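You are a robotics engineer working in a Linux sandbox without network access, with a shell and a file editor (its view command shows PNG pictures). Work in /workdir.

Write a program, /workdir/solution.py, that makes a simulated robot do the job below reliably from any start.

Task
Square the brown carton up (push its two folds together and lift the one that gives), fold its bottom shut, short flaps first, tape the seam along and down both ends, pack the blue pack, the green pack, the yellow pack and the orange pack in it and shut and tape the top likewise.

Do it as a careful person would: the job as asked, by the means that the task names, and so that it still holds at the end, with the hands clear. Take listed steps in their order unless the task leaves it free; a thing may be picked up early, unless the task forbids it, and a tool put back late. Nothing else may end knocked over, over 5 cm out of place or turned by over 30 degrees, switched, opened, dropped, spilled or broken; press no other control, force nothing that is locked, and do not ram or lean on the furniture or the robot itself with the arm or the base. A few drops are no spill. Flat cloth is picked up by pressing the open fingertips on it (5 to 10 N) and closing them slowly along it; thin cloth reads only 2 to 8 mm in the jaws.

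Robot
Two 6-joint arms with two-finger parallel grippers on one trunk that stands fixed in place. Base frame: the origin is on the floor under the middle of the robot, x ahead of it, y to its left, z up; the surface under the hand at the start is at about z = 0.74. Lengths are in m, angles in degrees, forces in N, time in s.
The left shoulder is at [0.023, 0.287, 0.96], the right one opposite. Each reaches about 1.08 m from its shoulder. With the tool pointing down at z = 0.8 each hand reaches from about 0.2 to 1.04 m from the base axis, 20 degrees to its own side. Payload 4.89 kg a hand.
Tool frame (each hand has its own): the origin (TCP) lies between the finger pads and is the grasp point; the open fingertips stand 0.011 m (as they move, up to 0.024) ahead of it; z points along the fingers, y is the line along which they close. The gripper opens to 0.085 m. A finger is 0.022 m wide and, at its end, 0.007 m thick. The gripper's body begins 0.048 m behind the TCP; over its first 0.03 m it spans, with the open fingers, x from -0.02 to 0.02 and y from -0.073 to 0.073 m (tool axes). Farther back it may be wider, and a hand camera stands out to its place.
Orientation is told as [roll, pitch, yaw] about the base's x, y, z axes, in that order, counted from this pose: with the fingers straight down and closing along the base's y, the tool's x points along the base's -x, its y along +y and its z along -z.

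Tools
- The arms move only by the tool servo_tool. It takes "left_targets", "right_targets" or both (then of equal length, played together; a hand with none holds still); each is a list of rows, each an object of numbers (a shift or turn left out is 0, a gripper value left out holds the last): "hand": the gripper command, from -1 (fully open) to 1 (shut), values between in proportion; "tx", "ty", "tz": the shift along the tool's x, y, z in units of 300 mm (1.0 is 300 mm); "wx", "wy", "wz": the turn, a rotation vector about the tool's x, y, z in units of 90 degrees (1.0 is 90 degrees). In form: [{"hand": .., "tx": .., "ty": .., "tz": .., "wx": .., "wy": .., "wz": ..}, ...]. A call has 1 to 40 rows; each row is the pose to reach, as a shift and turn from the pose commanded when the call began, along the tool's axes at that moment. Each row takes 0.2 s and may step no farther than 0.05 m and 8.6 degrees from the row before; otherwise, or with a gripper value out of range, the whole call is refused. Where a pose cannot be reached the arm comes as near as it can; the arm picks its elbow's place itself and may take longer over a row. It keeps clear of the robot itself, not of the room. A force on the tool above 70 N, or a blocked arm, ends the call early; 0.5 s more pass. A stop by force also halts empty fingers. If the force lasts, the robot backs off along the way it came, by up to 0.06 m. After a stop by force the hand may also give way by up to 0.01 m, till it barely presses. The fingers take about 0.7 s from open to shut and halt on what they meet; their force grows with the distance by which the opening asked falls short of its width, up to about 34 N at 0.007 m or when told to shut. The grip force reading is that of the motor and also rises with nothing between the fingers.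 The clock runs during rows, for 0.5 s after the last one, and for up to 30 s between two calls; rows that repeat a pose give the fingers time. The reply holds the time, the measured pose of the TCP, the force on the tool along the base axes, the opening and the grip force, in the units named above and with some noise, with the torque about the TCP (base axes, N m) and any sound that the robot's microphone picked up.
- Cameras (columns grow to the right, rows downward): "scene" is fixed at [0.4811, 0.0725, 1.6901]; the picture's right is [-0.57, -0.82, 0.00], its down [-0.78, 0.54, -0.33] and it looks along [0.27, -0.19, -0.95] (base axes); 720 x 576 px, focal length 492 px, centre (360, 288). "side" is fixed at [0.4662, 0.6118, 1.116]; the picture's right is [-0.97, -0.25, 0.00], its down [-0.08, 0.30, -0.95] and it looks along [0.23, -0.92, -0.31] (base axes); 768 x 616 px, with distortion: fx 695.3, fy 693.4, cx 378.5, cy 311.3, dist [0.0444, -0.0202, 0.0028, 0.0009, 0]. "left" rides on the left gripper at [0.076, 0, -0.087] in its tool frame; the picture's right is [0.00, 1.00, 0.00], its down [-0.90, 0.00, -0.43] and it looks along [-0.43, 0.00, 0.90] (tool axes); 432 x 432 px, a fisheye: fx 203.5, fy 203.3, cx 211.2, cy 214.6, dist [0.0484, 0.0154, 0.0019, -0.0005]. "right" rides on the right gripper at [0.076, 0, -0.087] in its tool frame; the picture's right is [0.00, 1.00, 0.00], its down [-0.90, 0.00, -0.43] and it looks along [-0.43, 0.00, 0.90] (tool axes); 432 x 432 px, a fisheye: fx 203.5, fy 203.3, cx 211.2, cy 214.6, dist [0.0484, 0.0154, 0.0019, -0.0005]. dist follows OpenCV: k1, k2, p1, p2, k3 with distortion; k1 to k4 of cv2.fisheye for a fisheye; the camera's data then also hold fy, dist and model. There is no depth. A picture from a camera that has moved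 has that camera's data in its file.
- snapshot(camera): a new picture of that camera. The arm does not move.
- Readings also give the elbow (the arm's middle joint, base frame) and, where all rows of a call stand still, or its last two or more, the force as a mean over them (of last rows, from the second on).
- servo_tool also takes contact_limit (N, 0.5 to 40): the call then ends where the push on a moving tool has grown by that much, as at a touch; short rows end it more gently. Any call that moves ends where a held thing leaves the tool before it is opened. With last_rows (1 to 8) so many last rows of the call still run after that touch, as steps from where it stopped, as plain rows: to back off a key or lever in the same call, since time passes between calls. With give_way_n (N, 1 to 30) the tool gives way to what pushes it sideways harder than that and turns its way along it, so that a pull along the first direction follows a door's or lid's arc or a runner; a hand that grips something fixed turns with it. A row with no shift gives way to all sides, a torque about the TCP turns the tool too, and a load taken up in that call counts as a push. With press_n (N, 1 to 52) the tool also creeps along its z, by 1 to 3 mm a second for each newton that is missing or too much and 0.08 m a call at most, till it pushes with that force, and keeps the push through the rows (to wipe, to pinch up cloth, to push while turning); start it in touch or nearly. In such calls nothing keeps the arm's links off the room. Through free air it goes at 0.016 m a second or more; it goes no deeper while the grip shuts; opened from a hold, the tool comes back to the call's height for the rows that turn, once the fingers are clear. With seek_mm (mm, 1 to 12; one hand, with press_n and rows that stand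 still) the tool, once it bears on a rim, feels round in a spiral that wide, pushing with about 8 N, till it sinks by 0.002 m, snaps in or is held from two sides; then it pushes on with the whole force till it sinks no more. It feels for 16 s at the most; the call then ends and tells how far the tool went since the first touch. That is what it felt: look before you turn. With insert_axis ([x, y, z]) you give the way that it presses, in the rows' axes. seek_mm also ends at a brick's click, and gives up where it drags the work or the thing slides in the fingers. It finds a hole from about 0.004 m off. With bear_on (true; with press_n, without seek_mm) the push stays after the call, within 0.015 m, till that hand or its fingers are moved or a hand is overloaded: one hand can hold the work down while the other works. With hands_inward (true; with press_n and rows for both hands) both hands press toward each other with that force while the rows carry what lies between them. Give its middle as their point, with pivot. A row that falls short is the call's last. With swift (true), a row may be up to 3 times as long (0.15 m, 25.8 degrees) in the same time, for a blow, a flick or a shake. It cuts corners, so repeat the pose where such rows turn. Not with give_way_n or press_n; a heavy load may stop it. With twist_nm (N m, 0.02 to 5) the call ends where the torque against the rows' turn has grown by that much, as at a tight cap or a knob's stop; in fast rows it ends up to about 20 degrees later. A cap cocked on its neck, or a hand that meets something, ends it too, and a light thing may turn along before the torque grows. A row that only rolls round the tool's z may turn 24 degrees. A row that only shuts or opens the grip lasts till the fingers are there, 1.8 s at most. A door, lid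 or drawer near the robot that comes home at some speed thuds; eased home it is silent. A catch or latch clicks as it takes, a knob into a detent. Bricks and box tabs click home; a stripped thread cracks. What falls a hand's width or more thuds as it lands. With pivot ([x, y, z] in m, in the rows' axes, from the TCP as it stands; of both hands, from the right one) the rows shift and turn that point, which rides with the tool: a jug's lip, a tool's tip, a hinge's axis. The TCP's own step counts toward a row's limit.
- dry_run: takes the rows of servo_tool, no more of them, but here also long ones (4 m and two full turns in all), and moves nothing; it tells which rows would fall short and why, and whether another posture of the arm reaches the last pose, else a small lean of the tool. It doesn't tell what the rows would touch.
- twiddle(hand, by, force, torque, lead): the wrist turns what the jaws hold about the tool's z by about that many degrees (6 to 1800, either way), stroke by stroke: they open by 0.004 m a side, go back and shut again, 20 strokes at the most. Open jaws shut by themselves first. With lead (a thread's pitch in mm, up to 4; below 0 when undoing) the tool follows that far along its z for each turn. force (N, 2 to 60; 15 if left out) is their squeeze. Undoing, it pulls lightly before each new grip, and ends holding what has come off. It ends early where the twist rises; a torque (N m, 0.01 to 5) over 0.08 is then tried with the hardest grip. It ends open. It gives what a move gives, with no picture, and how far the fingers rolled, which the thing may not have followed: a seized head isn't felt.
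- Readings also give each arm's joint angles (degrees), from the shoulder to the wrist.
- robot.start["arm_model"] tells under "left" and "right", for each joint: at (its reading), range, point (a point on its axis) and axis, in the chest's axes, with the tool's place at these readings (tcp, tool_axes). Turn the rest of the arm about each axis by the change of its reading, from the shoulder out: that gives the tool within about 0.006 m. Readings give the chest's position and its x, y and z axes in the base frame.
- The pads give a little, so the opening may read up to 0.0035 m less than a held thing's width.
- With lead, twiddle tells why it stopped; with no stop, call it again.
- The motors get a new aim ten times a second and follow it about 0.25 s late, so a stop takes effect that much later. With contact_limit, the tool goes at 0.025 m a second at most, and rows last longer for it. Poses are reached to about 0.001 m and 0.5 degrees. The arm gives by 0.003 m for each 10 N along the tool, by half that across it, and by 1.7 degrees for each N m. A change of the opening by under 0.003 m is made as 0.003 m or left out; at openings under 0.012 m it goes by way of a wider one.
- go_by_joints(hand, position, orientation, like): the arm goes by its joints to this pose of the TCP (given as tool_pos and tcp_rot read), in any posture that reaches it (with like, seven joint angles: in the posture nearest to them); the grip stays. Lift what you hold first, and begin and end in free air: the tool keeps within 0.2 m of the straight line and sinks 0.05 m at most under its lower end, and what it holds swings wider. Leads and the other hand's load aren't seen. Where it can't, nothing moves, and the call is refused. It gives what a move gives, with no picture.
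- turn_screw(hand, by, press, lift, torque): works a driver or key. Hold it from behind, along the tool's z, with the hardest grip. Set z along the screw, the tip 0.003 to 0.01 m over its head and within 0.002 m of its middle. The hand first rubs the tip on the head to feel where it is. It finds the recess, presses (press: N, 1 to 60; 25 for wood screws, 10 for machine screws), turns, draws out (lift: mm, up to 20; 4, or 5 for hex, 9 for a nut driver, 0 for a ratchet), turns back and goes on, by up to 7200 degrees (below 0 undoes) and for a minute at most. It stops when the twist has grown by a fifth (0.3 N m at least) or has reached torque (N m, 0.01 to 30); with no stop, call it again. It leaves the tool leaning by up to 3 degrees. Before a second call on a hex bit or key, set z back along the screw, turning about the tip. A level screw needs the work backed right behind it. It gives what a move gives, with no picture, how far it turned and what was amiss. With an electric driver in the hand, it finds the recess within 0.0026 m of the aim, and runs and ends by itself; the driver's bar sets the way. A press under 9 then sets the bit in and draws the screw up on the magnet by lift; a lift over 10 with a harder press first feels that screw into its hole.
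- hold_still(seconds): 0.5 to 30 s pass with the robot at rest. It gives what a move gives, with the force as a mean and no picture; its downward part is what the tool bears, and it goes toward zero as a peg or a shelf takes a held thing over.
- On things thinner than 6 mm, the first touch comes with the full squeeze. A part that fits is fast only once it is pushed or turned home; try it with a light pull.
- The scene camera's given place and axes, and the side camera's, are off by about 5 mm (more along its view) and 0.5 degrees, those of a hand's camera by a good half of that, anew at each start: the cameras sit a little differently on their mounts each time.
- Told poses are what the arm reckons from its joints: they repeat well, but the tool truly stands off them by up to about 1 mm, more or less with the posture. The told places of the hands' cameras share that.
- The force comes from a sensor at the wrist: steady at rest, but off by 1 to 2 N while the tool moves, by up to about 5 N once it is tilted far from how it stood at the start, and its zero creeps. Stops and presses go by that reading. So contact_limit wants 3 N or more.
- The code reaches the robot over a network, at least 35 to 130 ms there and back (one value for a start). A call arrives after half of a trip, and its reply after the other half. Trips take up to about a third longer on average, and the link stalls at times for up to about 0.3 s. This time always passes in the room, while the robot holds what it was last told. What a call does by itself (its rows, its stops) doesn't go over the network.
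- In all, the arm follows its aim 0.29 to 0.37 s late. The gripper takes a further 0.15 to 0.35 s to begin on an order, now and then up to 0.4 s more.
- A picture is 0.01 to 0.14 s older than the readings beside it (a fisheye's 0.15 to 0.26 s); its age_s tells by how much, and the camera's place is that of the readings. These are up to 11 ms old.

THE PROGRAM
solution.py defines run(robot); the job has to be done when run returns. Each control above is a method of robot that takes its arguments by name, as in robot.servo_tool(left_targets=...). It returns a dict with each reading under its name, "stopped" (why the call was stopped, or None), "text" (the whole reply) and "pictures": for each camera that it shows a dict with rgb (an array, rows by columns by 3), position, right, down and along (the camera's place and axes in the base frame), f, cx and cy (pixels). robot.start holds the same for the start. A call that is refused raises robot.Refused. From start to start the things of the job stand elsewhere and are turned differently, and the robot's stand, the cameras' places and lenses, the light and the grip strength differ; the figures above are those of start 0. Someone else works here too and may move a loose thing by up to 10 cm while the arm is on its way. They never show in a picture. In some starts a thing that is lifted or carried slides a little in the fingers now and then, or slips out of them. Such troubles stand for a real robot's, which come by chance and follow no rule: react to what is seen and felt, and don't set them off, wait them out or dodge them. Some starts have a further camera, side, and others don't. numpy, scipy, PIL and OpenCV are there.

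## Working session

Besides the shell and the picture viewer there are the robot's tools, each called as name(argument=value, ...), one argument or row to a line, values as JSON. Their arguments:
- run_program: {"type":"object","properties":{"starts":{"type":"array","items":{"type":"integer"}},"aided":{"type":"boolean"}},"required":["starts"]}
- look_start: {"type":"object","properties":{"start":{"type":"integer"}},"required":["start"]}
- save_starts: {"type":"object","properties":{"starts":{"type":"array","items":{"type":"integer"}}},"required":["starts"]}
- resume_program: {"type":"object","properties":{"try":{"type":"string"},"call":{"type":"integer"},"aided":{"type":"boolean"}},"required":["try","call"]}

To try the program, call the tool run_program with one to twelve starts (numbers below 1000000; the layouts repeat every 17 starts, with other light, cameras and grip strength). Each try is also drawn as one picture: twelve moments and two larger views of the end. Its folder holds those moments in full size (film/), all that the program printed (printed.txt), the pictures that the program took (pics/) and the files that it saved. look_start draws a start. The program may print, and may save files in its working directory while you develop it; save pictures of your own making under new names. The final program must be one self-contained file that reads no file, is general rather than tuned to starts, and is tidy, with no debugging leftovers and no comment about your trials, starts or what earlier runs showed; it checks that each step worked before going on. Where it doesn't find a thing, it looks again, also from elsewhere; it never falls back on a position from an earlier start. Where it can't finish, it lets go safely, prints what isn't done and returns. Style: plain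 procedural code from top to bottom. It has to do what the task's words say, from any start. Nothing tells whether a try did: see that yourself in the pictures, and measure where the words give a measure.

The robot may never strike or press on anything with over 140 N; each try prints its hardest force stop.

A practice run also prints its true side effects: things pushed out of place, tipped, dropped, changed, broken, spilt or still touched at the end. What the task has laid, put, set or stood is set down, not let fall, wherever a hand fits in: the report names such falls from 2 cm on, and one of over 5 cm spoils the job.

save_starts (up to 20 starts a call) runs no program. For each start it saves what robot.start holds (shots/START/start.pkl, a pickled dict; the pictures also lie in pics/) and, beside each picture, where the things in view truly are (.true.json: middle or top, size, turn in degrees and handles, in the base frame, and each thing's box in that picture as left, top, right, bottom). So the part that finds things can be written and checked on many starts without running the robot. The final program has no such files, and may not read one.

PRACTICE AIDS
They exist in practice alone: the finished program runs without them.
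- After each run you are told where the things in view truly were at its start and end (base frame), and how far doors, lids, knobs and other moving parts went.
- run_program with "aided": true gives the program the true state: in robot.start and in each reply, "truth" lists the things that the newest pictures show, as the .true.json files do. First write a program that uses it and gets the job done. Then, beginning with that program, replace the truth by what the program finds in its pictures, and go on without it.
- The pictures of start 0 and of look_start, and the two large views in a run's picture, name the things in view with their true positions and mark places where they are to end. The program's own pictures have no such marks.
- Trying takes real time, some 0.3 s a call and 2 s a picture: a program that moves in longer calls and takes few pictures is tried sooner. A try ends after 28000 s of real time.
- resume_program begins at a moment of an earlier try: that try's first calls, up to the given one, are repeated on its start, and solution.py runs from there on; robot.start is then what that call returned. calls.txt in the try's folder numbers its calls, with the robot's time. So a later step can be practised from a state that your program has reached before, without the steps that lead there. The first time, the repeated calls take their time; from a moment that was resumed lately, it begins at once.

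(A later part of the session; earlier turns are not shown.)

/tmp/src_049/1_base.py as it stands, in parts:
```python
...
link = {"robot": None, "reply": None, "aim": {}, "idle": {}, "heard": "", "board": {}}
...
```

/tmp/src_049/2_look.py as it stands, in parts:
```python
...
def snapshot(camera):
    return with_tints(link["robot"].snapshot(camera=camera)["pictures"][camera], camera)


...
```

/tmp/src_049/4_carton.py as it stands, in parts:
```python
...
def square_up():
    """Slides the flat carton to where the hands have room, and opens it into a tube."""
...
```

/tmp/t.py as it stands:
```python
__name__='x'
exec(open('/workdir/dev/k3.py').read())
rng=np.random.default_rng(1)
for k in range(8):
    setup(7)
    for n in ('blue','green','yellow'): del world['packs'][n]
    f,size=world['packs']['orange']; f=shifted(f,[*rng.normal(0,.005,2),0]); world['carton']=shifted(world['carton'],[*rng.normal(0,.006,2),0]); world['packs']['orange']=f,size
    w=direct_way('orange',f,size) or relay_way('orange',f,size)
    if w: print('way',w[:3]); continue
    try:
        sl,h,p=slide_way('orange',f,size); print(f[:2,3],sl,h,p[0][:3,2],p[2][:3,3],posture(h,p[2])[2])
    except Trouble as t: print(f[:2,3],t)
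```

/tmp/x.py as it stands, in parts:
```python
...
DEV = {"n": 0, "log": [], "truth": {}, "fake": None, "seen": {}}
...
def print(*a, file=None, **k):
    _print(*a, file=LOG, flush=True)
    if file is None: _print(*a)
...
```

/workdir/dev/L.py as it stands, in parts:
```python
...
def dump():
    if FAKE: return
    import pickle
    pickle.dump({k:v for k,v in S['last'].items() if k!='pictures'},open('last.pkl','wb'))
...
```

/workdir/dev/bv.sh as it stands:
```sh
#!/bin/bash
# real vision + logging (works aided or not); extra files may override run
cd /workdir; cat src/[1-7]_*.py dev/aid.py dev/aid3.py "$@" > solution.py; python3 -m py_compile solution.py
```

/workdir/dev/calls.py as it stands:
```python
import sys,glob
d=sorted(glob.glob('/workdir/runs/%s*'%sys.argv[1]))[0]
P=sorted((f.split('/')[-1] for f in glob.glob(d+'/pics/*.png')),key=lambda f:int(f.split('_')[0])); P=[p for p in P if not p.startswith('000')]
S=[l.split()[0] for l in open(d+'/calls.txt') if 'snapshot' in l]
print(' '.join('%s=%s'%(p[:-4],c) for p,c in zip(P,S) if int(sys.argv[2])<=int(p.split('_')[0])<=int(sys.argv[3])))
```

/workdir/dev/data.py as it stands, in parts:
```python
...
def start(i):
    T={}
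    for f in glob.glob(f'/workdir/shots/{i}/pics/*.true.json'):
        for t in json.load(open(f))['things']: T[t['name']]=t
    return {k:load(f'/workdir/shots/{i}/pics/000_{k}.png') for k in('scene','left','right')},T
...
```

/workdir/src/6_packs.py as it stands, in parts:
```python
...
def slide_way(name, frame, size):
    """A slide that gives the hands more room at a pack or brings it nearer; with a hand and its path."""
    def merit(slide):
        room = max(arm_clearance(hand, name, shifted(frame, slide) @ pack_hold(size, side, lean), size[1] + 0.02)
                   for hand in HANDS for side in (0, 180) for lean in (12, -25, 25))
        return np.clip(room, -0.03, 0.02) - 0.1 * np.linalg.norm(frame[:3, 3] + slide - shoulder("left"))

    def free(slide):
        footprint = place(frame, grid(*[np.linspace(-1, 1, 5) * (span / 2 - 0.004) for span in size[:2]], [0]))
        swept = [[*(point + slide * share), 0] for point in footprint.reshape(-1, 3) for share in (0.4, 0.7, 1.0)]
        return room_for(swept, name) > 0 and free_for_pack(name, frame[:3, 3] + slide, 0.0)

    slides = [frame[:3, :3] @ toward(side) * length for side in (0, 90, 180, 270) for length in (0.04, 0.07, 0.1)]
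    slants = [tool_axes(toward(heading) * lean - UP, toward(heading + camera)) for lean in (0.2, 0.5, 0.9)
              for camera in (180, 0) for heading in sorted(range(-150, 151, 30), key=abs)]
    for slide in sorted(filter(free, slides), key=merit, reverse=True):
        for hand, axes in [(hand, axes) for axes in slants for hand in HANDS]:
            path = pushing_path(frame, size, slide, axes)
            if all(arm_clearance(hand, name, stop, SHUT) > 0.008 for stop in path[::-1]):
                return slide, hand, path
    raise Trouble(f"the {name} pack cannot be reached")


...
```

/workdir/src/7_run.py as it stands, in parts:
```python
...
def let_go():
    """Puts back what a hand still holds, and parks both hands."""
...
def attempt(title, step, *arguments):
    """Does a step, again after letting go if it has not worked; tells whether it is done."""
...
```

```bash
cd /workdir; sed -i 's/for lean in (0.2, 0.5, 0.9)$/for lean in (0.2, 0.5, 0.9, 1.2)/' src/6_packs.py; sed -i 's/range(8)/range(14)/; s/normal(0,.005,2)/normal(0,.01,2)/' /tmp/t.py; python3 /tmp/t.py; bash dev/bf.sh; awk 'length>120' solution.py
```

```text
[1.005 0.008] [-0.091 -0.041  0.   ] left [ 0.579 -0.334 -0.743] [1.037 0.036 0.774] 18.57972756918484
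[1.011 0.004] [-0.091 -0.041  0.   ] left [ 0.665 -0.384 -0.64 ] [1.043 0.035 0.771] 21.253748705342723
[1.006 0.003] [-0.091 -0.041  0.   ] left [ 0.579 -0.334 -0.743] [1.037 0.031 0.774] 16.734862106671113
[ 0.995 -0.002] [-0.091 -0.041  0.   ] left [ 0.579 -0.334 -0.743] [1.026 0.026 0.774] 23.611461353388275
[ 1.002 -0.003] [-0.091 -0.041  0.   ] left [ 0.579 -0.334 -0.743] [1.034 0.025 0.774] 17.57438604177404
[ 1.002 -0.003] [-0.064 -0.028  0.   ] left [ 0.579 -0.334 -0.743] [1.033 0.025 0.774] 17.89283102988845
way ('left', 180, 38)
[1.004 0.002] [-0.091 -0.041  0.   ] left [ 0.579 -0.334 -0.743] [1.035 0.03  0.774] 17.774385032848574
[0.998 0.02 ] [-0.041  0.091  0.   ] left [ 0.665 -0.384 -0.64 ] [ 1.013 -0.039  0.771] 20.3196211202707
[ 0.997 -0.016] [-0.064 -0.028  0.   ] left [ 0.579 -0.334 -0.743] [1.028 0.011 0.774] 17.664838006479005
[ 0.99  -0.007] [-0.064 -0.028  0.   ] left [ 0.579 -0.334 -0.743] [1.021 0.021 0.774] 25.371421990566734
[1.001 0.001] [-0.091 -0.041  0.   ] left [ 0.579 -0.334 -0.743] [1.032 0.029 0.774] 19.876177138955097
[1.008 0.009] [-0.091 -0.041  0.   ] left [ 0.579 -0.334 -0.743] [1.039 0.037 0.774] 16.710029059392483
[ 1.009 -0.005] [-0.091 -0.041  0.   ] left [ 0.665 -0.384 -0.64 ] [1.041 0.025 0.771] 19.87519965207884
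```

```bash
cd /workdir; cp solution.py dev/final_059.py; grep -c "truth\|DEV" solution.py
```

```text
0
```

run_program(
  starts=[119,120,121,122,123,124,125,126,127,128,129,130],
)

```text
start 119: the program ran to its end; ended at 902 s after 432 calls; force stops 0; side effects: none; picture: runs/059_start119/film.png
truly, at the start (base frame, m): brown carton middle [0.782, -0.224, 0.742], turned -101.0 degrees; blue pack middle [0.623, 0.027, 0.757], turned -38.0 degrees; brown carton inside top [0.741, -0.217, 0.818], turned -101.0 degrees; green pack middle [0.771, -0.018, 0.755], turned 150.0 degrees; yellow pack middle [0.85, 0.106, 0.753], turned -177.0 degrees; orange pack middle [0.859, 0.014, 0.754], turned 99.0 degrees; brown carton back bottom flap middle [0.67, -0.356, 0.751], turned to 0.0 degrees (shut 90.0, open 0.0); brown carton right bottom flap middle [0.668, -0.386, 0.744], turned to -0.0 degrees (shut 90.0, open 0.0); brown carton front bottom flap middle [0.698, -0.208, 0.742], turned to 0.0 degrees (shut 90.0, open 0.0); brown carton left bottom flap middle [0.707, -0.179, 0.748], turned to 0.0 degrees (shut 90.0, open 0.0); brown carton back wall middle [0.755, -0.372, 0.751], turned to 178.0 degrees (shut 90.0, open 0.0); brown carton left wall middle [0.788, -0.195, 0.748], turned to 2.0 degrees (shut 90.0, open 0.0); brown carton back top flap middle [0.839, -0.388, 0.751], turned to 0.0 degrees (shut 90.0, open 0.0)
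truly, at the end (base frame, m): brown carton middle [0.765, -0.146, 0.79], turned -47.0 degrees; blue pack middle [0.683, -0.169, 0.764], turned 132.0 degrees; brown carton inside top [0.71, -0.199, 0.748], turned -47.0 degrees; green pack middle [0.749, -0.242, 0.762], turned -48.0 degrees; yellow pack middle [0.75, -0.243, 0.79], turned 132.0 degrees; orange pack middle [0.683, -0.168, 0.795], turned 132.0 degrees
truly, parts that move: brown carton back bottom flap turns from 90 (shut) to 0 (open) degrees: 0 at the start, 0 to 90.4 on the way, 90 at the end; brown carton right bottom flap turns from 90 (shut) to 0 (open) degrees: -0 at the start, -0 to 93 on the way, 89.7 at the end; brown carton front bottom flap turns from 90 (shut) to 0 (open) degrees: 0 at the start, 0 to 90.3 on the way, 90 at the end; brown carton left bottom flap turns from 90 (shut) to 0 (open) degrees: 0 at the start, 0 to 93 on the way, 89.7 at the end; brown carton back wall turns from 90 (shut) to 0 (open) degrees: 178 at the start, 45 to 178 on the way, 91.9 at the end; brown carton left wall turns from 90 (shut) to 0 (open) degrees: 2 at the start, 2 to 135.1 on the way, 88.1 at the end; brown carton back top flap turns from 90 (shut) to 0 (open) degrees: 0 at the start, 0 to 90.3 on the way, 90.1 at the end; brown carton front top flap turns from 90 (shut) to 0 (open) degrees: 0 at the start, 0 to 90.4 on the way, 90.2 at the end
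The carton is packed, shut and taped.

start 120: the program ran to its end; ended at 430 s after 197 calls; force stops 0; side effects: none; picture: runs/059_start120/film.png
truly, at the start (base frame, m): brown carton middle [0.769, -0.147, 0.742], turned -72.0 degrees; blue pack middle [0.76, 0.042, 0.757], turned -166.0 degrees; brown carton inside top [0.729, -0.16, 0.818], turned -72.0 degrees; green pack middle [0.863, 0.034, 0.755], turned 162.0 degrees; yellow pack middle [0.898, 0.149, 0.753], turned 161.0 degrees; orange pack middle [0.761, 0.16, 0.754], turned 49.0 degrees; brown carton front bottom flap middle [0.687, -0.174, 0.742], turned to 0.0 degrees (shut 90.0, open 0.0); brown carton left bottom flap middle [0.681, -0.144, 0.748], turned to 0.0 degrees (shut 90.0, open 0.0); brown carton back bottom flap middle [0.735, -0.316, 0.751], turned to 0.0 degrees (shut 90.0, open 0.0); brown carton right bottom flap middle [0.748, -0.343, 0.744], turned to -0.0 degrees (shut 90.0, open 0.0); brown carton left wall middle [0.76, -0.118, 0.748], turned to 2.0 degrees (shut 90.0, open 0.0); brown carton back wall middle [0.816, -0.289, 0.751], turned to 178.0 degrees (shut 90.0, open 0.0); brown carton right wall middle [0.826, -0.318, 0.744], turned to 2.0 degrees (shut 90.0, open 0.0); brown carton left top flap middle [0.838, -0.092, 0.748], turned to 0.0 degrees (shut 90.0, open 0.0); brown carton front top flap middle [0.851, -0.119, 0.742], turned to 0.0 degrees (shut 90.0, open 0.0); brown carton back top flap middle [0.898, -0.262, 0.751], turned to 0.0 degrees (shut 90.0, open 0.0)
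truly, at the end (base frame, m): brown carton middle [0.717, -0.182, 0.742], turned -89.0 degrees; blue pack middle [0.76, 0.042, 0.757], turned -166.0 degrees; brown carton inside top [0.674, -0.183, 0.818], turned -89.0 degrees; green pack middle [0.863, 0.034, 0.755], turned 162.0 degrees; yellow pack middle [0.898, 0.149, 0.753], turned 161.0 degrees; orange pack middle [0.761, 0.16, 0.754], turned 49.0 degrees; brown carton back bottom flap middle [0.631, -0.309, 0.827], turned to 0.1 degrees (shut 90.0, open 0.0); brown carton right bottom flap middle [0.636, -0.352, 0.783], turned to 0.3 degrees (shut 90.0, open 0.0)
truly, parts that move: brown carton front bottom flap turns from 90 (shut) to 0 (open) degrees: 0 at the start, 0 to 0.2 on the way, 0.2 at the end; brown carton left bottom flap turns from 90 (shut) to 0 (open) degrees: 0 at the start, 0 to 0.2 on the way, 0.2 at the end; brown carton back bottom flap turns from 90 (shut) to 0 (open) degrees: 0 at the start, 0 to 0.1 on the way, 0.1 at the end; brown carton right bottom flap turns from 90 (shut) to 0 (open) degrees: -0 at the start, -0 to 2.4 on the way, 0.3 at the end; brown carton left wall turns from 90 (shut) to 0 (open) degrees: 2 at the start, 2 to 91.4 on the way, 32.9 at the end; brown carton back wall turns from 90 (shut) to 0 (open) degrees: 178 at the start, 88.6 to 178 on the way, 147.1 at the end; brown carton right wall turns from 90 (shut) to 0 (open) degrees: 2 at the start, 2 to 91.4 on the way, 32.9 at the end; brown carton left top flap turns from 90 (shut) to 0 (open) degrees: 0 at the start, 0 to 0 on the way, 0 at the end
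Trying to square the carton up: the carton has not bent past square.
Trying to square the carton up: the carton has not bent past square.
Trying to square the carton up: the carton has not bent past square.
Trying to square the carton up: the carton has not bent past square.
Trying to square the carton up: the carton has not bent past square.
Trying to square the carton up: the carton has not bent past square.
Not done: square the carton up; stand it bottom up; shut and tape its bottom; lay it on its side; stand it upright; set it ready for packing; pack the blue pack; pack the green pack; pack the yellow pack; pack the orange pack; shut and tape its top.

start 121: the program ran to its end; ended at 872 s after 421 calls; force stops 0; side effects: none; picture: runs/059_start121/film.png
truly, at the start (base frame, m): brown carton middle [0.828, -0.089, 0.742], turned -109.0 degrees; blue pack middle [0.656, 0.085, 0.757], turned -68.0 degrees; brown carton inside top [0.789, -0.075, 0.818], turned -109.0 degrees; green pack middle [0.884, 0.115, 0.755], turned -31.0 degrees; yellow pack middle [0.748, 0.169, 0.753], turned 111.0 degrees; orange pack middle [0.655, 0.175, 0.754], turned 11.0 degrees; brown carton right bottom flap middle [0.691, -0.231, 0.744], turned to -0.0 degrees (shut 90.0, open 0.0); brown carton back bottom flap middle [0.697, -0.201, 0.751], turned to 0.0 degrees (shut 90.0, open 0.0); brown carton back wall middle [0.778, -0.23, 0.751], turned to 178.0 degrees (shut 90.0, open 0.0); red tape gun middle [0.778, -0.44, 0.769], turned 32.0 degrees; brown carton back top flap middle [0.86, -0.259, 0.751], turned to 0.0 degrees (shut 90.0, open 0.0); brown carton front bottom flap middle [0.747, -0.06, 0.742], turned to 0.0 degrees (shut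 90.0, open 0.0); brown carton left bottom flap middle [0.761, -0.033, 0.748], turned to 0.0 degrees (shut 90.0, open 0.0); brown carton left wall middle [0.838, -0.06, 0.748], turned to 2.0 degrees (shut 90.0, open 0.0)
truly, at the end (base frame, m): brown carton middle [0.765, -0.085, 0.79], turned -46.0 degrees; blue pack middle [0.674, -0.099, 0.764], turned 134.0 degrees; brown carton inside top [0.709, -0.138, 0.748], turned -46.0 degrees; green pack middle [0.749, -0.177, 0.762], turned -46.0 degrees; yellow pack middle [0.748, -0.174, 0.79], turned 134.0 degrees; orange pack middle [0.68, -0.105, 0.795], turned -46.0 degrees
truly, parts that move: brown carton right bottom flap turns from 90 (shut) to 0 (open) degrees: -0 at the start, -0 to 94.4 on the way, 89.7 at the end; brown carton back bottom flap turns from 90 (shut) to 0 (open) degrees: 0 at the start, 0 to 90.5 on the way, 90 at the end; brown carton back wall turns from 90 (shut) to 0 (open) degrees: 178 at the start, 45 to 178 on the way, 91.5 at the end; brown carton back top flap turns from 90 (shut) to 0 (open) degrees: 0 at the start, -0.7 to 90.3 on the way, 90 at the end; brown carton front bottom flap turns from 90 (shut) to 0 (open) degrees: 0 at the start, 0 to 90.3 on the way, 90 at the end; brown carton left bottom flap turns from 90 (shut) to 0 (open) degrees: 0 at the start, 0 to 94.1 on the way, 89.7 at the end; brown carton left wall turns from 90 (shut) to 0 (open) degrees: 2 at the start, 2 to 135.1 on the way, 88.5 at the end; brown carton front top flap turns from 90 (shut) to 0 (open) degrees: 0 at the start, 0 to 90.4 on the way, 90.2 at the end
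The carton is packed, shut and taped.

start 122: the program ran to its end; ended at 891 s after 430 calls; force stops 0; side effects: none; picture: runs/059_start122/film.png
truly, at the start (base frame, m): brown carton middle [0.714, -0.076, 0.742], turned -88.0 degrees; blue pack middle [0.682, 0.174, 0.757], turned -83.0 degrees; brown carton inside top [0.672, -0.077, 0.818], turned -88.0 degrees; green pack middle [0.806, 0.1, 0.755], turned 136.0 degrees; yellow pack middle [0.885, 0.236, 0.753], turned -180.0 degrees; orange pack middle [0.774, 0.201, 0.754], turned 86.0 degrees; brown carton back bottom flap middle [0.633, -0.229, 0.751], turned to 0.0 degrees (shut 90.0, open 0.0); brown carton right bottom flap middle [0.638, -0.259, 0.744], turned to -0.0 degrees (shut 90.0, open 0.0); brown carton back wall middle [0.72, -0.226, 0.751], turned to 178.0 degrees (shut 90.0, open 0.0); brown carton front bottom flap middle [0.628, -0.079, 0.742], turned to 0.0 degrees (shut 90.0, open 0.0); brown carton left bottom flap middle [0.631, -0.049, 0.748], turned to 0.0 degrees (shut 90.0, open 0.0); brown carton back top flap middle [0.806, -0.222, 0.751], turned to 0.0 degrees (shut 90.0, open 0.0); brown carton left wall middle [0.713, -0.046, 0.748], turned to 2.0 degrees (shut 90.0, open 0.0); brown carton front top flap middle [0.801, -0.073, 0.742], turned to 0.0 degrees (shut 90.0, open 0.0); brown carton left top flap middle [0.796, -0.043, 0.748], turned to 0.0 degrees (shut 90.0, open 0.0); red tape gun middle [0.838, -0.416, 0.769], turned 31.0 degrees
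truly, at the end (base frame, m): brown carton middle [0.774, -0.042, 0.79], turned -44.0 degrees; blue pack middle [0.691, -0.068, 0.764], turned 136.0 degrees; brown carton inside top [0.72, -0.097, 0.748], turned -44.0 degrees; green pack middle [0.76, -0.133, 0.762], turned 136.0 degrees; yellow pack middle [0.758, -0.131, 0.79], turned 137.0 degrees; orange pack middle [0.69, -0.067, 0.795], turned -43.0 degrees
truly, parts that move: brown carton back bottom flap turns from 90 (shut) to 0 (open) degrees: 0 at the start, 0 to 90.4 on the way, 90 at the end; brown carton right bottom flap turns from 90 (shut) to 0 (open) degrees: -0 at the start, -0 to 94.9 on the way, 89.7 at the end; brown carton back wall turns from 90 (shut) to 0 (open) degrees: 178 at the start, 45 to 178 on the way, 92.3 at the end; brown carton front bottom flap turns from 90 (shut) to 0 (open) degrees: 0 at the start, 0 to 90.3 on the way, 90 at the end; brown carton left bottom flap turns from 90 (shut) to 0 (open) degrees: 0 at the start, 0 to 93.8 on the way, 89.7 at the end; brown carton back top flap turns from 90 (shut) to 0 (open) degrees: 0 at the start, -1.4 to 90.3 on the way, 90.1 at the end; brown carton left wall turns from 90 (shut) to 0 (open) degrees: 2 at the start, 2 to 135 on the way, 87.7 at the end; brown carton front top flap turns from 90 (shut) to 0 (open) degrees: 0 at the start, 0 to 90.4 on the way, 90.2 at the end
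The carton is packed, shut and taped.

start 123: the program ran to its end; ended at 1149 s after 519 calls; force stops 0; side effects: none; picture: runs/059_start123/film.png
truly, at the start (base frame, m): blue pack middle [0.705, 0.086, 0.757], turned -6.0 degrees; brown carton inside top [0.812, -0.112, 0.818], turned -84.0 degrees; green pack middle [0.814, 0.116, 0.755], turned -61.0 degrees; yellow pack middle [0.924, 0.195, 0.753], turned -68.0 degrees; orange pack middle [0.722, 0.224, 0.754], turned -47.0 degrees; brown carton back bottom flap middle [0.783, -0.266, 0.751], turned to 0.0 degrees (shut 90.0, open 0.0); brown carton right bottom flap middle [0.79, -0.296, 0.744], turned to -0.0 degrees (shut 90.0, open 0.0); brown carton right wall middle [0.872, -0.288, 0.744], turned to 2.0 degrees (shut 90.0, open 0.0); brown carton back wall middle [0.869, -0.257, 0.751], turned to 178.0 degrees (shut 90.0, open 0.0); red tape gun middle [0.903, -0.473, 0.769], turned 7.0 degrees; brown carton front bottom flap middle [0.768, -0.117, 0.742], turned to 0.0 degrees (shut 90.0, open 0.0); brown carton right top flap middle [0.954, -0.279, 0.744], turned to -0.0 degrees (shut 90.0, open 0.0); brown carton back top flap middle [0.955, -0.249, 0.751], turned to 0.0 degrees (shut 90.0, open 0.0); brown carton left bottom flap middle [0.769, -0.087, 0.748], turned to 0.0 degrees (shut 90.0, open 0.0)
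truly, at the end (base frame, m): brown carton middle [0.82, -0.076, 0.79], turned -44.0 degrees; blue pack middle [0.738, -0.102, 0.764], turned -43.0 degrees; brown carton inside top [0.767, -0.131, 0.748], turned -44.0 degrees; green pack middle [0.806, -0.166, 0.762], turned -43.0 degrees; yellow pack middle [0.804, -0.165, 0.79], turned -43.0 degrees; orange pack middle [0.739, -0.102, 0.795], turned 137.0 degrees
truly, parts that move: brown carton back bottom flap turns from 90 (shut) to 0 (open) degrees: 0 at the start, 0 to 90.4 on the way, 90 at the end; brown carton right bottom flap turns from 90 (shut) to 0 (open) degrees: -0 at the start, -0 to 95.5 on the way, 89.7 at the end; brown carton right wall turns from 90 (shut) to 0 (open) degrees: 2 at the start, 2 to 135.1 on the way, 87.6 at the end; brown carton back wall turns from 90 (shut) to 0 (open) degrees: 178 at the start, 45 to 178 on the way, 92.4 at the end; brown carton front bottom flap turns from 90 (shut) to 0 (open) degrees: 0 at the start, 0 to 90.3 on the way, 90 at the end; brown carton right top flap turns from 90 (shut) to 0 (open) degrees: -0 at the start, -0 to 92 on the way, 89.9 at the end; brown carton back top flap turns from 90 (shut) to 0 (open) degrees: 0 at the start, -1.9 to 90.3 on the way, 90 at the end; brown carton left bottom flap turns from 90 (shut) to 0 (open) degrees: 0 at the start, 0 to 93.7 on the way, 89.7 at the end
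Trying to pack the yellow pack: the yellow pack is not between the fingers.
Trying to pack the yellow pack: the yellow pack has slipped out of the fingers.
The carton is packed, shut and taped.

start 124: the program ran to its end; ended at 888 s after 423 calls; force stops 0; side effects: none; picture: runs/059_start124/film.png
truly, at the start (base frame, m): brown carton middle [0.726, -0.178, 0.742], turned -70.0 degrees; blue pack middle [0.934, 0.125, 0.757], turned -163.0 degrees; brown carton inside top [0.686, -0.192, 0.818], turned -70.0 degrees; green pack middle [0.799, 0.041, 0.755], turned -58.0 degrees; yellow pack middle [0.83, 0.149, 0.753], turned 53.0 degrees; orange pack middle [0.681, 0.13, 0.754], turned -102.0 degrees; brown carton back bottom flap middle [0.697, -0.348, 0.751], turned to 0.0 degrees (shut 90.0, open 0.0); brown carton right bottom flap middle [0.711, -0.375, 0.744], turned to -0.0 degrees (shut 90.0, open 0.0); brown carton front bottom flap middle [0.645, -0.208, 0.742], turned to 0.0 degrees (shut 90.0, open 0.0); brown carton left bottom flap middle [0.638, -0.178, 0.748], turned to 0.0 degrees (shut 90.0, open 0.0); brown carton back wall middle [0.778, -0.318, 0.751], turned to 178.0 degrees (shut 90.0, open 0.0); brown carton right wall middle [0.788, -0.347, 0.744], turned to 2.0 degrees (shut 90.0, open 0.0); brown carton left wall middle [0.715, -0.149, 0.748], turned to 2.0 degrees (shut 90.0, open 0.0); brown carton back top flap middle [0.859, -0.288, 0.751], turned to 0.0 degrees (shut 90.0, open 0.0); brown carton right top flap middle [0.865, -0.318, 0.744], turned to -0.0 degrees (shut 90.0, open 0.0); brown carton front top flap middle [0.807, -0.148, 0.742], turned to 0.0 degrees (shut 90.0, open 0.0)
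truly, at the end (base frame, m): brown carton middle [0.772, -0.063, 0.79], turned -45.0 degrees; blue pack middle [0.684, -0.079, 0.764], turned -45.0 degrees; brown carton inside top [0.718, -0.117, 0.748], turned -45.0 degrees; green pack middle [0.753, -0.149, 0.762], turned -45.0 degrees; yellow pack middle [0.756, -0.151, 0.79], turned -45.0 degrees; orange pack middle [0.685, -0.08, 0.795], turned 135.0 degrees
truly, parts that move: brown carton back bottom flap turns from 90 (shut) to 0 (open) degrees: 0 at the start, 0 to 90.4 on the way, 90 at the end; brown carton right bottom flap turns from 90 (shut) to 0 (open) degrees: -0 at the start, -0 to 92.7 on the way, 89.7 at the end; brown carton front bottom flap turns from 90 (shut) to 0 (open) degrees: 0 at the start, 0 to 90.3 on the way, 90 at the end; brown carton left bottom flap turns from 90 (shut) to 0 (open) degrees: 0 at the start, 0 to 92.9 on the way, 89.7 at the end; brown carton back wall turns from 90 (shut) to 0 (open) degrees: 178 at the start, 45 to 178 on the way, 91 at the end; brown carton right wall turns from 90 (shut) to 0 (open) degrees: 2 at the start, 2 to 135.1 on the way, 89 at the end; brown carton left wall turns from 90 (shut) to 0 (open) degrees: 2 at the start, 2 to 135.1 on the way, 89 at the end; brown carton back top flap turns from 90 (shut) to 0 (open) degrees: 0 at the start, -0.5 to 90.3 on the way, 90 at the end
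The carton is packed, shut and taped.

start 125: the program ran to its end; ended at 902 s after 434 calls; force stops 0; side effects: none; picture: runs/059_start125/film.png
truly, at the start (base frame, m): brown carton middle [0.837, -0.238, 0.742], turned -132.0 degrees; blue pack middle [0.857, -0.03, 0.757], turned 163.0 degrees; brown carton inside top [0.806, -0.21, 0.818], turned -132.0 degrees; green pack middle [0.805, 0.066, 0.755], turned 44.0 degrees; yellow pack middle [0.918, 0.086, 0.753], turned 163.0 degrees; orange pack middle [0.661, 0.107, 0.754], turned 87.0 degrees; brown carton back bottom flap middle [0.672, -0.291, 0.751], turned to 0.0 degrees (shut 90.0, open 0.0); brown carton right bottom flap middle [0.655, -0.315, 0.744], turned to -0.0 degrees (shut 90.0, open 0.0); brown carton back wall middle [0.736, -0.349, 0.751], turned to 178.0 degrees (shut 90.0, open 0.0); brown carton front bottom flap middle [0.773, -0.18, 0.742], turned to 0.0 degrees (shut 90.0, open 0.0); brown carton back top flap middle [0.799, -0.407, 0.751], turned to 0.0 degrees (shut 90.0, open 0.0); brown carton left bottom flap middle [0.796, -0.16, 0.748], turned to 0.0 degrees (shut 90.0, open 0.0); brown carton left wall middle [0.857, -0.216, 0.748], turned to 2.0 degrees (shut 90.0, open 0.0); brown carton front top flap middle [0.901, -0.296, 0.742], turned to 0.0 degrees (shut 90.0, open 0.0); brown carton left top flap middle [0.918, -0.272, 0.748], turned to 0.0 degrees (shut 90.0, open 0.0)
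truly, at the end (base frame, m): brown carton middle [0.778, -0.094, 0.79], turned -46.0 degrees; blue pack middle [0.698, -0.113, 0.764], turned -50.0 degrees; brown carton inside top [0.722, -0.147, 0.748], turned -46.0 degrees; green pack middle [0.761, -0.184, 0.762], turned 130.0 degrees; yellow pack middle [0.762, -0.187, 0.79], turned 131.0 degrees; orange pack middle [0.694, -0.109, 0.795], turned 130.0 degrees
truly, parts that move: brown carton back bottom flap turns from 90 (shut) to 0 (open) degrees: 0 at the start, 0 to 90.4 on the way, 90 at the end; brown carton right bottom flap turns from 90 (shut) to 0 (open) degrees: -0 at the start, -0 to 95.1 on the way, 89.7 at the end; brown carton back wall turns from 90 (shut) to 0 (open) degrees: 178 at the start, 45 to 178 on the way, 92.2 at the end; brown carton front bottom flap turns from 90 (shut) to 0 (open) degrees: 0 at the start, 0 to 90.3 on the way, 90 at the end; brown carton back top flap turns from 90 (shut) to 0 (open) degrees: 0 at the start, -1.8 to 90.3 on the way, 90 at the end; brown carton left bottom flap turns from 90 (shut) to 0 (open) degrees: 0 at the start, 0 to 93.6 on the way, 89.7 at the end; brown carton left wall turns from 90 (shut) to 0 (open) degrees: 2 at the start, 2 to 135.1 on the way, 87.8 at the end; brown carton front top flap turns from 90 (shut) to 0 (open) degrees: 0 at the start, 0 to 90.4 on the way, 90.2 at the end
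The carton is packed, shut and taped.

start 126: the program ran to its end; ended at 1131 s after 510 calls; force stops 0; side effects: none; picture: runs/059_start126/film.png
truly, at the start (base frame, m): blue pack middle [0.805, 0.122, 0.757], turned 61.0 degrees; brown carton inside top [0.836, -0.193, 0.818], turned -74.0 degrees; green pack middle [0.864, 0.014, 0.755], turned 45.0 degrees; yellow pack middle [0.916, 0.112, 0.753], turned -76.0 degrees; orange pack middle [1.002, 0.0, 0.754], turned -66.0 degrees; brown carton left bottom flap middle [0.789, -0.175, 0.748], turned to 0.0 degrees (shut 90.0, open 0.0); brown carton front bottom flap middle [0.793, -0.205, 0.742], turned to 0.0 degrees (shut 90.0, open 0.0); brown carton back bottom flap middle [0.834, -0.349, 0.751], turned to 0.0 degrees (shut 90.0, open 0.0); brown carton right bottom flap middle [0.846, -0.377, 0.744], turned to -0.0 degrees (shut 90.0, open 0.0); brown carton left wall middle [0.868, -0.153, 0.748], turned to 2.0 degrees (shut 90.0, open 0.0); brown carton back wall middle [0.917, -0.326, 0.751], turned to 178.0 degrees (shut 90.0, open 0.0); brown carton right wall middle [0.926, -0.355, 0.744], turned to 2.0 degrees (shut 90.0, open 0.0)
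truly, at the end (base frame, m): brown carton middle [0.87, -0.13, 0.79], turned -46.0 degrees; blue pack middle [0.784, -0.152, 0.764], turned 135.0 degrees; brown carton inside top [0.815, -0.183, 0.748], turned -46.0 degrees; green pack middle [0.853, -0.222, 0.762], turned 135.0 degrees; yellow pack middle [0.851, -0.221, 0.79], turned -45.0 degrees; orange pack middle [0.785, -0.155, 0.795], turned 135.0 degrees
truly, parts that move: brown carton left bottom flap turns from 90 (shut) to 0 (open) degrees: 0 at the start, 0 to 94.3 on the way, 89.7 at the end; brown carton front bottom flap turns from 90 (shut) to 0 (open) degrees: 0 at the start, -1.3 to 90.3 on the way, 90 at the end; brown carton back bottom flap turns from 90 (shut) to 0 (open) degrees: 0 at the start, -0.5 to 90.4 on the way, 90 at the end; brown carton right bottom flap turns from 90 (shut) to 0 (open) degrees: -0 at the start, -0 to 95.6 on the way, 89.7 at the end; brown carton left wall turns from 90 (shut) to 0 (open) degrees: 2 at the start, 2 to 135.1 on the way, 87.5 at the end; brown carton back wall turns from 90 (shut) to 0 (open) degrees: 178 at the start, 45 to 178 on the way, 92.4 at the end; brown carton right wall turns from 90 (shut) to 0 (open) degrees: 2 at the start, 2 to 135.1 on the way, 87.6 at the end; brown carton back top flap turns from 90 (shut) to 0 (open) degrees: 0 at the start, -0.6 to 90.3 on the way, 89.9 at the end
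The carton is packed, shut and taped.

start 127: the program ran to its end; ended at 901 s after 428 calls; force stops 0; side effects: none; picture: runs/059_start127/film.png
truly, at the start (base frame, m): brown carton middle [0.712, -0.146, 0.742], turned -68.0 degrees; blue pack middle [0.622, 0.172, 0.757], turned -162.0 degrees; brown carton inside top [0.673, -0.161, 0.818], turned -68.0 degrees; green pack middle [0.869, 0.078, 0.755], turned -129.0 degrees; yellow pack middle [0.765, 0.087, 0.753], turned -147.0 degrees; orange pack middle [0.78, 0.195, 0.754], turned -38.0 degrees; brown carton back bottom flap middle [0.688, -0.317, 0.751], turned to 0.0 degrees (shut 90.0, open 0.0); brown carton front bottom flap middle [0.632, -0.178, 0.742], turned to 0.0 degrees (shut 90.0, open 0.0); brown carton left bottom flap middle [0.624, -0.149, 0.748], turned to 0.0 degrees (shut 90.0, open 0.0); brown carton back wall middle [0.768, -0.284, 0.751], turned to 178.0 degrees (shut 90.0, open 0.0); brown carton right bottom flap middle [0.703, -0.343, 0.744], turned to -0.0 degrees (shut 90.0, open 0.0); brown carton left wall middle [0.7, -0.118, 0.748], turned to 2.0 degrees (shut 90.0, open 0.0); brown carton right wall middle [0.78, -0.312, 0.744], turned to 2.0 degrees (shut 90.0, open 0.0); brown carton back top flap middle [0.848, -0.252, 0.751], turned to 0.0 degrees (shut 90.0, open 0.0); brown carton left top flap middle [0.777, -0.087, 0.748], turned to 0.0 degrees (shut 90.0, open 0.0); brown carton front top flap middle [0.792, -0.113, 0.742], turned to 0.0 degrees (shut 90.0, open 0.0)
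truly, at the end (base frame, m): brown carton middle [0.764, -0.045, 0.79], turned -45.0 degrees; blue pack middle [0.686, -0.07, 0.764], turned -46.0 degrees; brown carton inside top [0.709, -0.099, 0.748], turned -45.0 degrees; green pack middle [0.753, -0.138, 0.762], turned 135.0 degrees; yellow pack middle [0.755, -0.139, 0.79], turned -46.0 degrees; orange pack middle [0.686, -0.069, 0.795], turned 135.0 degrees
truly, parts that move: brown carton back bottom flap turns from 90 (shut) to 0 (open) degrees: 0 at the start, 0 to 90.5 on the way, 90 at the end; brown carton front bottom flap turns from 90 (shut) to 0 (open) degrees: 0 at the start, 0 to 90.3 on the way, 90 at the end; brown carton left bottom flap turns from 90 (shut) to 0 (open) degrees: 0 at the start, 0 to 93.9 on the way, 89.7 at the end; brown carton back wall turns from 90 (shut) to 0 (open) degrees: 178 at the start, 45 to 178 on the way, 92 at the end; brown carton right bottom flap turns from 90 (shut) to 0 (open) degrees: -0 at the start, -0 to 94.6 on the way, 89.7 at the end; brown carton left wall turns from 90 (shut) to 0 (open) degrees: 2 at the start, 2 to 135.1 on the way, 88 at the end; brown carton right wall turns from 90 (shut) to 0 (open) degrees: 2 at the start, 2 to 135.1 on the way, 88 at the end; brown carton back top flap turns from 90 (shut) to 0 (open) degrees: 0 at the start, -1.4 to 90.3 on the way, 90 at the end
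The carton is packed, shut and taped.

start 128: the program ran to its end; ended at 955 s after 461 calls; force stops 0; side effects: none; picture: runs/059_start128/film.png
truly, at the start (base frame, m): brown carton middle [0.647, -0.168, 0.742], turned -80.0 degrees; blue pack middle [0.625, 0.077, 0.757], turned 120.0 degrees; brown carton inside top [0.605, -0.176, 0.818], turned -80.0 degrees; green pack middle [0.582, 0.184, 0.755], turned 174.0 degrees; yellow pack middle [0.744, 0.021, 0.753], turned 37.0 degrees; orange pack middle [0.813, 0.204, 0.754], turned 68.0 degrees; brown carton back bottom flap middle [0.587, -0.331, 0.751], turned to 0.0 degrees (shut 90.0, open 0.0); brown carton right bottom flap middle [0.596, -0.36, 0.744], turned to -0.0 degrees (shut 90.0, open 0.0); brown carton back wall middle [0.672, -0.316, 0.751], turned to 178.0 degrees (shut 90.0, open 0.0); brown carton right wall middle [0.678, -0.346, 0.744], turned to 2.0 degrees (shut 90.0, open 0.0); brown carton front bottom flap middle [0.561, -0.183, 0.742], turned to 0.0 degrees (shut 90.0, open 0.0); brown carton left bottom flap middle [0.56, -0.153, 0.748], turned to 0.0 degrees (shut 90.0, open 0.0); brown carton left wall middle [0.641, -0.139, 0.748], turned to 2.0 degrees (shut 90.0, open 0.0); brown carton back top flap middle [0.757, -0.301, 0.751], turned to 0.0 degrees (shut 90.0, open 0.0); brown carton front top flap middle [0.732, -0.153, 0.742], turned to 0.0 degrees (shut 90.0, open 0.0); brown carton left top flap middle [0.723, -0.124, 0.748], turned to 0.0 degrees (shut 90.0, open 0.0)
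truly, at the end (base frame, m): brown carton middle [0.764, -0.123, 0.79], turned -45.0 degrees; blue pack middle [0.678, -0.144, 0.764], turned -44.0 degrees; brown carton inside top [0.709, -0.177, 0.748], turned -45.0 degrees; green pack middle [0.75, -0.21, 0.762], turned 137.0 degrees; yellow pack middle [0.749, -0.211, 0.79], turned 136.0 degrees; orange pack middle [0.677, -0.142, 0.795], turned -44.0 degrees
truly, parts that move: brown carton back bottom flap turns from 90 (shut) to 0 (open) degrees: 0 at the start, 0 to 90.5 on the way, 90 at the end; brown carton right bottom flap turns from 90 (shut) to 0 (open) degrees: -0 at the start, -0 to 94.1 on the way, 89.7 at the end; brown carton back wall turns from 90 (shut) to 0 (open) degrees: 178 at the start, 45 to 178 on the way, 91.6 at the end; brown carton right wall turns from 90 (shut) to 0 (open) degrees: 2 at the start, 2 to 135.1 on the way, 88.4 at the end; brown carton front bottom flap turns from 90 (shut) to 0 (open) degrees: 0 at the start, 0 to 90.3 on the way, 90 at the end; brown carton left bottom flap turns from 90 (shut) to 0 (open) degrees: 0 at the start, 0 to 93.7 on the way, 89.7 at the end; brown carton left wall turns from 90 (shut) to 0 (open) degrees: 2 at the start, 2 to 135.1 on the way, 88.4 at the end; brown carton back top flap turns from 90 (shut) to 0 (open) degrees: 0 at the start, 0 to 90.3 on the way, 90.1 at the end
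Trying to pack the green pack: the green pack has slipped out of the fingers.
The carton is packed, shut and taped.

start 129: the program ran to its end; ended at 1121 s after 535 calls; force stops 0; side effects: none; picture: runs/059_start129/film.png
truly, at the start (base frame, m): brown carton middle [0.827, -0.314, 0.742], turned -66.0 degrees; blue pack middle [0.8, -0.103, 0.757], turned -9.0 degrees; brown carton inside top [0.788, -0.331, 0.818], turned -66.0 degrees; green pack middle [0.933, -0.106, 0.755], turned -156.0 degrees; yellow pack middle [0.885, 0.009, 0.753], turned 160.0 degrees; orange pack middle [0.776, -0.011, 0.754], turned 52.0 degrees; brown carton left bottom flap middle [0.739, -0.32, 0.748], turned to 0.0 degrees (shut 90.0, open 0.0); brown carton front bottom flap middle [0.748, -0.349, 0.742], turned to 0.0 degrees (shut 90.0, open 0.0); brown carton left wall middle [0.814, -0.286, 0.748], turned to 2.0 degrees (shut 90.0, open 0.0); brown carton back bottom flap middle [0.808, -0.486, 0.751], turned to 0.0 degrees (shut 90.0, open 0.0); brown carton right bottom flap middle [0.824, -0.512, 0.744], turned to -0.0 degrees (shut 90.0, open 0.0)
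truly, at the end (base frame, m): brown carton middle [0.871, -0.257, 0.79], turned -45.0 degrees; blue pack middle [0.787, -0.275, 0.764], turned 135.0 degrees; brown carton inside top [0.817, -0.311, 0.748], turned -45.0 degrees; green pack middle [0.856, -0.344, 0.762], turned 135.0 degrees; yellow pack middle [0.855, -0.343, 0.79], turned 135.0 degrees; orange pack middle [0.786, -0.273, 0.795], turned -45.0 degrees
truly, parts that move: brown carton left bottom flap turns from 90 (shut) to 0 (open) degrees: 0 at the start, 0 to 93.3 on the way, 89.7 at the end; brown carton front bottom flap turns from 90 (shut) to 0 (open) degrees: 0 at the start, 0 to 90.3 on the way, 90 at the end; brown carton left wall turns from 90 (shut) to 0 (open) degrees: 2 at the start, 2 to 135.1 on the way, 89.5 at the end; brown carton back bottom flap turns from 90 (shut) to 0 (open) degrees: 0 at the start, 0 to 90.5 on the way, 90 at the end; brown carton right bottom flap turns from 90 (shut) to 0 (open) degrees: -0 at the start, -0 to 93.8 on the way, 89.7 at the end; brown carton left top flap turns from 90 (shut) to 0 (open) degrees: 0 at the start, 0 to 91.7 on the way, 89.8 at the end; brown carton front top flap turns from 90 (shut) to 0 (open) degrees: 0 at the start, -0.3 to 90.4 on the way, 90.2 at the end; brown carton back wall turns from 90 (shut) to 0 (open) degrees: 178 at the start, 45 to 178 on the way, 90.5 at the end
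Picking the tape gun up: the tape gun has slipped out of the fingers.
Trying to shut and tape its bottom: the right hand finds nothing to press on.
The carton is packed, shut and taped.

start 130: the program ran to its end; ended at 900 s after 432 calls; force stops 0; side effects: none; picture: runs/059_start130/film.png
truly, at the start (base frame, m): brown carton middle [0.769, -0.21, 0.742], turned -101.0 degrees; blue pack middle [0.629, -0.029, 0.757], turned -148.0 degrees; brown carton inside top [0.728, -0.202, 0.818], turned -101.0 degrees; green pack middle [0.636, 0.111, 0.755], turned -91.0 degrees; yellow pack middle [0.835, 0.087, 0.753], turned -82.0 degrees; orange pack middle [0.77, -0.042, 0.754], turned -166.0 degrees; brown carton back bottom flap middle [0.656, -0.341, 0.751], turned to 0.0 degrees (shut 90.0, open 0.0); brown carton right bottom flap middle [0.654, -0.372, 0.744], turned to -0.0 degrees (shut 90.0, open 0.0); brown carton back wall middle [0.741, -0.357, 0.751], turned to 178.0 degrees (shut 90.0, open 0.0); brown carton front bottom flap middle [0.684, -0.194, 0.742], turned to 0.0 degrees (shut 90.0, open 0.0); brown carton left bottom flap middle [0.694, -0.165, 0.748], turned to 0.0 degrees (shut 90.0, open 0.0); brown carton back top flap middle [0.826, -0.374, 0.751], turned to 0.0 degrees (shut 90.0, open 0.0); brown carton left wall middle [0.775, -0.181, 0.748], turned to 2.0 degrees (shut 90.0, open 0.0); brown carton front top flap middle [0.854, -0.226, 0.742], turned to 0.0 degrees (shut 90.0, open 0.0); red tape gun middle [0.812, -0.602, 0.769], turned 8.0 degrees
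truly, at the end (base frame, m): brown carton middle [0.764, -0.183, 0.79], turned -46.0 degrees; blue pack middle [0.686, -0.212, 0.764], turned -47.0 degrees; brown carton inside top [0.709, -0.237, 0.748], turned -46.0 degrees; green pack middle [0.751, -0.279, 0.762], turned 133.0 degrees; yellow pack middle [0.749, -0.279, 0.79], turned 133.0 degrees; orange pack middle [0.686, -0.21, 0.795], turned -47.0 degrees
truly, parts that move: brown carton back bottom flap turns from 90 (shut) to 0 (open) degrees: 0 at the start, -0.4 to 90.4 on the way, 90 at the end; brown carton right bottom flap turns from 90 (shut) to 0 (open) degrees: -0 at the start, -0 to 95.2 on the way, 89.7 at the end; brown carton back wall turns from 90 (shut) to 0 (open) degrees: 178 at the start, 45 to 178 on the way, 92.5 at the end; brown carton front bottom flap turns from 90 (shut) to 0 (open) degrees: 0 at the start, -1.1 to 90.3 on the way, 90 at the end; brown carton left bottom flap turns from 90 (shut) to 0 (open) degrees: 0 at the start, 0 to 94.4 on the way, 89.7 at the end; brown carton back top flap turns from 90 (shut) to 0 (open) degrees: 0 at the start, -0.4 to 90.3 on the way, 90.1 at the end; brown carton left wall turns from 90 (shut) to 0 (open) degrees: 2 at the start, 2 to 135.1 on the way, 87.5 at the end; brown carton front top flap turns from 90 (shut) to 0 (open) degrees: 0 at the start, 0 to 90.4 on the way, 90.3 at the end
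The carton is packed, shut and taped.
```

```bash
cd /workdir; ls runs/059_start120/pics | grep png | tr '\n' ' '; python3 dev/calls.py 059_start120 0 400; sed -n 1,50p runs/059_start120/calls.txt | tr '\n' ';'
```

```text
000_left.png 000_right.png 000_scene.png 000_side.png 006_right.png 009_right.png 011_right.png 014_right.png 018_left.png 020_left.png 024_right.png 046_right.png 071_right.png 094_right.png 108_right.png 126_right.png 147_right.png 168_right.png 189_right.png 203_right.png 218_right.png 006_right=5 009_right=7 011_right=9 014_right=11 018_left=14 020_left=16 024_right=19 046_right=36 071_right=54 094_right=72 108_right=84 126_right=100 147_right=118 168_right=136 189_right=154 203_right=167 218_right=181
1 1.4 s servo_tool;2 2.6 s servo_tool;3 5.7 s servo_tool;4 9.7 s servo_tool;5 10.0 s snapshot;6 11.7 s servo_tool;7 11.9 s snapshot;8 14.6 s servo_tool;9 14.8 s snapshot;10 18.2 s servo_tool;11 18.4 s snapshot;12 22.4 s servo_tool;13 27.2 s servo_tool;14 27.3 s snapshot;15 29.7 s servo_tool;16 29.9 s snapshot;17 36.0 s servo_tool;18 40.8 s servo_tool;19 41.0 s snapshot;20 44.2 s servo_tool;21 49.0 s servo_tool;22 50.9 s servo_tool;23 52.3 s servo_tool;24 53.3 s servo_tool;25 54.3 s servo_tool;26 55.4 s servo_tool;27 56.4 s servo_tool;28 57.4 s servo_tool;29 58.6 s servo_tool;30 59.6 s servo_tool;31 60.6 s servo_tool;32 61.6 s servo_tool;33 65.8 s servo_tool;34 67.8 s servo_tool;35 70.3 s servo_tool;36 70.4 s snapshot;37 72.8 s servo_tool;38 76.8 s servo_tool;39 78.6 s servo_tool;40 80.2 s servo_tool;41 82.8 s servo_tool;42 87.9 s servo_tool;43 90.5 s servo_tool;44 95.3 s servo_tool;45 99.3 s servo_tool;46 100.5 s servo_tool;47 102.2 s servo_tool;48 103.6 s servo_tool;49 104.9 s servo_tool;50 106.3 s servo_tool;
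```

View /workdir/runs/059_start120/film.png

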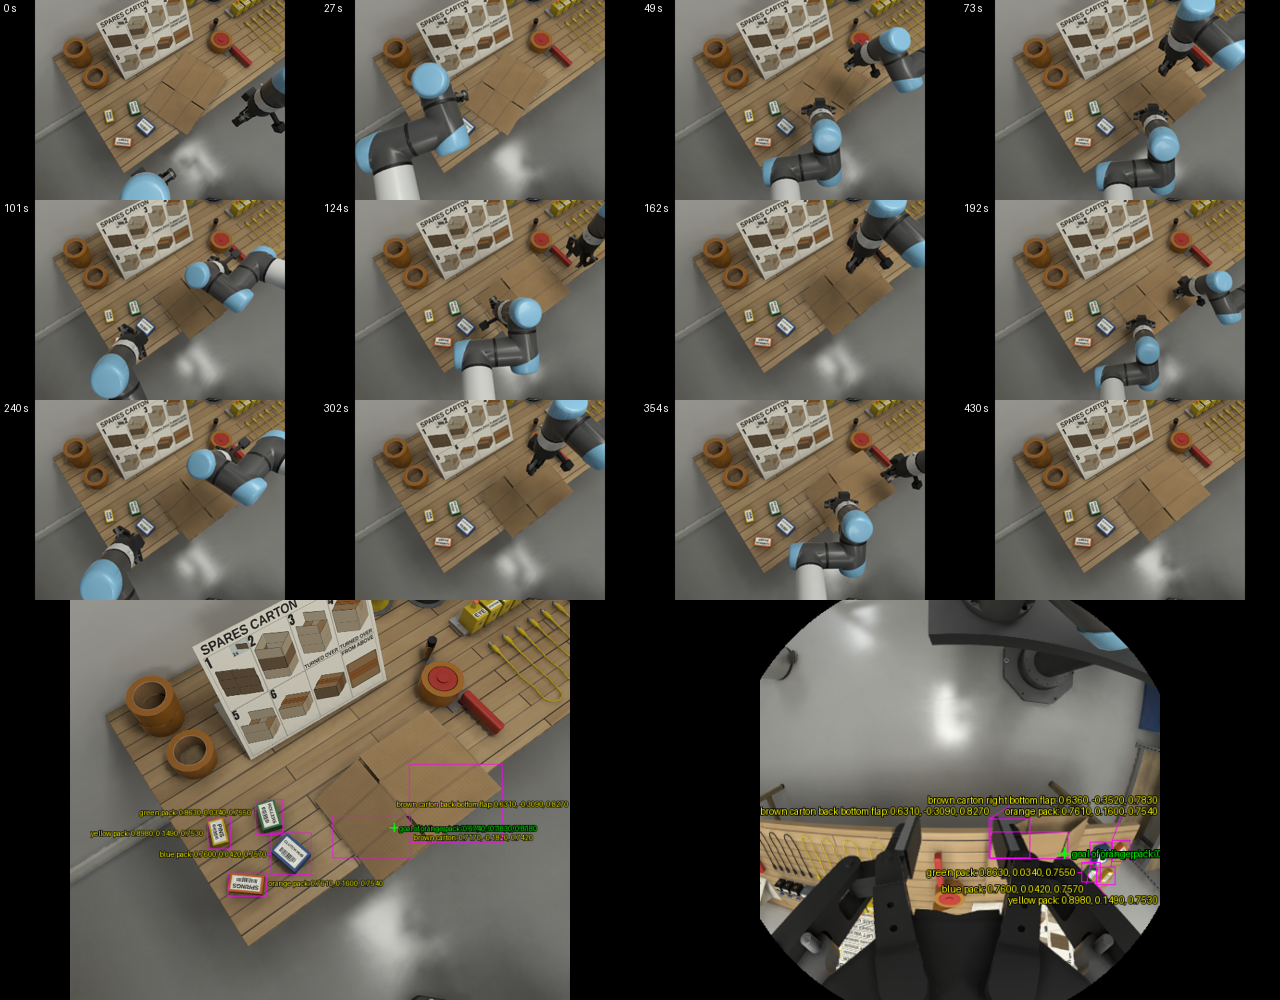

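```bash
cd /workdir; cat > dev/x4.py <<'EOF'

def run(robot):
    link.update(robot=robot, reply=robot.start)
    attempt("draw the hands back", let_go); attempt("find the things on the bench", survey)
    for k in range(2):
        try:
            DEV.setdefault("marks", {})["square%d" % k] = (DEV["n"], pickle.loads(pickle.dumps(world)), dict(link["board"])); pickle.dump((DEV["marks"], link["robot"].start.get("arm_model")), open("marks.pkl", "wb"))
            square_up(); print("ok"); break
        except Trouble as t:
            print(t); snapshot("side"); let_go()
EOF
bash dev/bv.sh dev/x4.py
```

```text
(no output)
```

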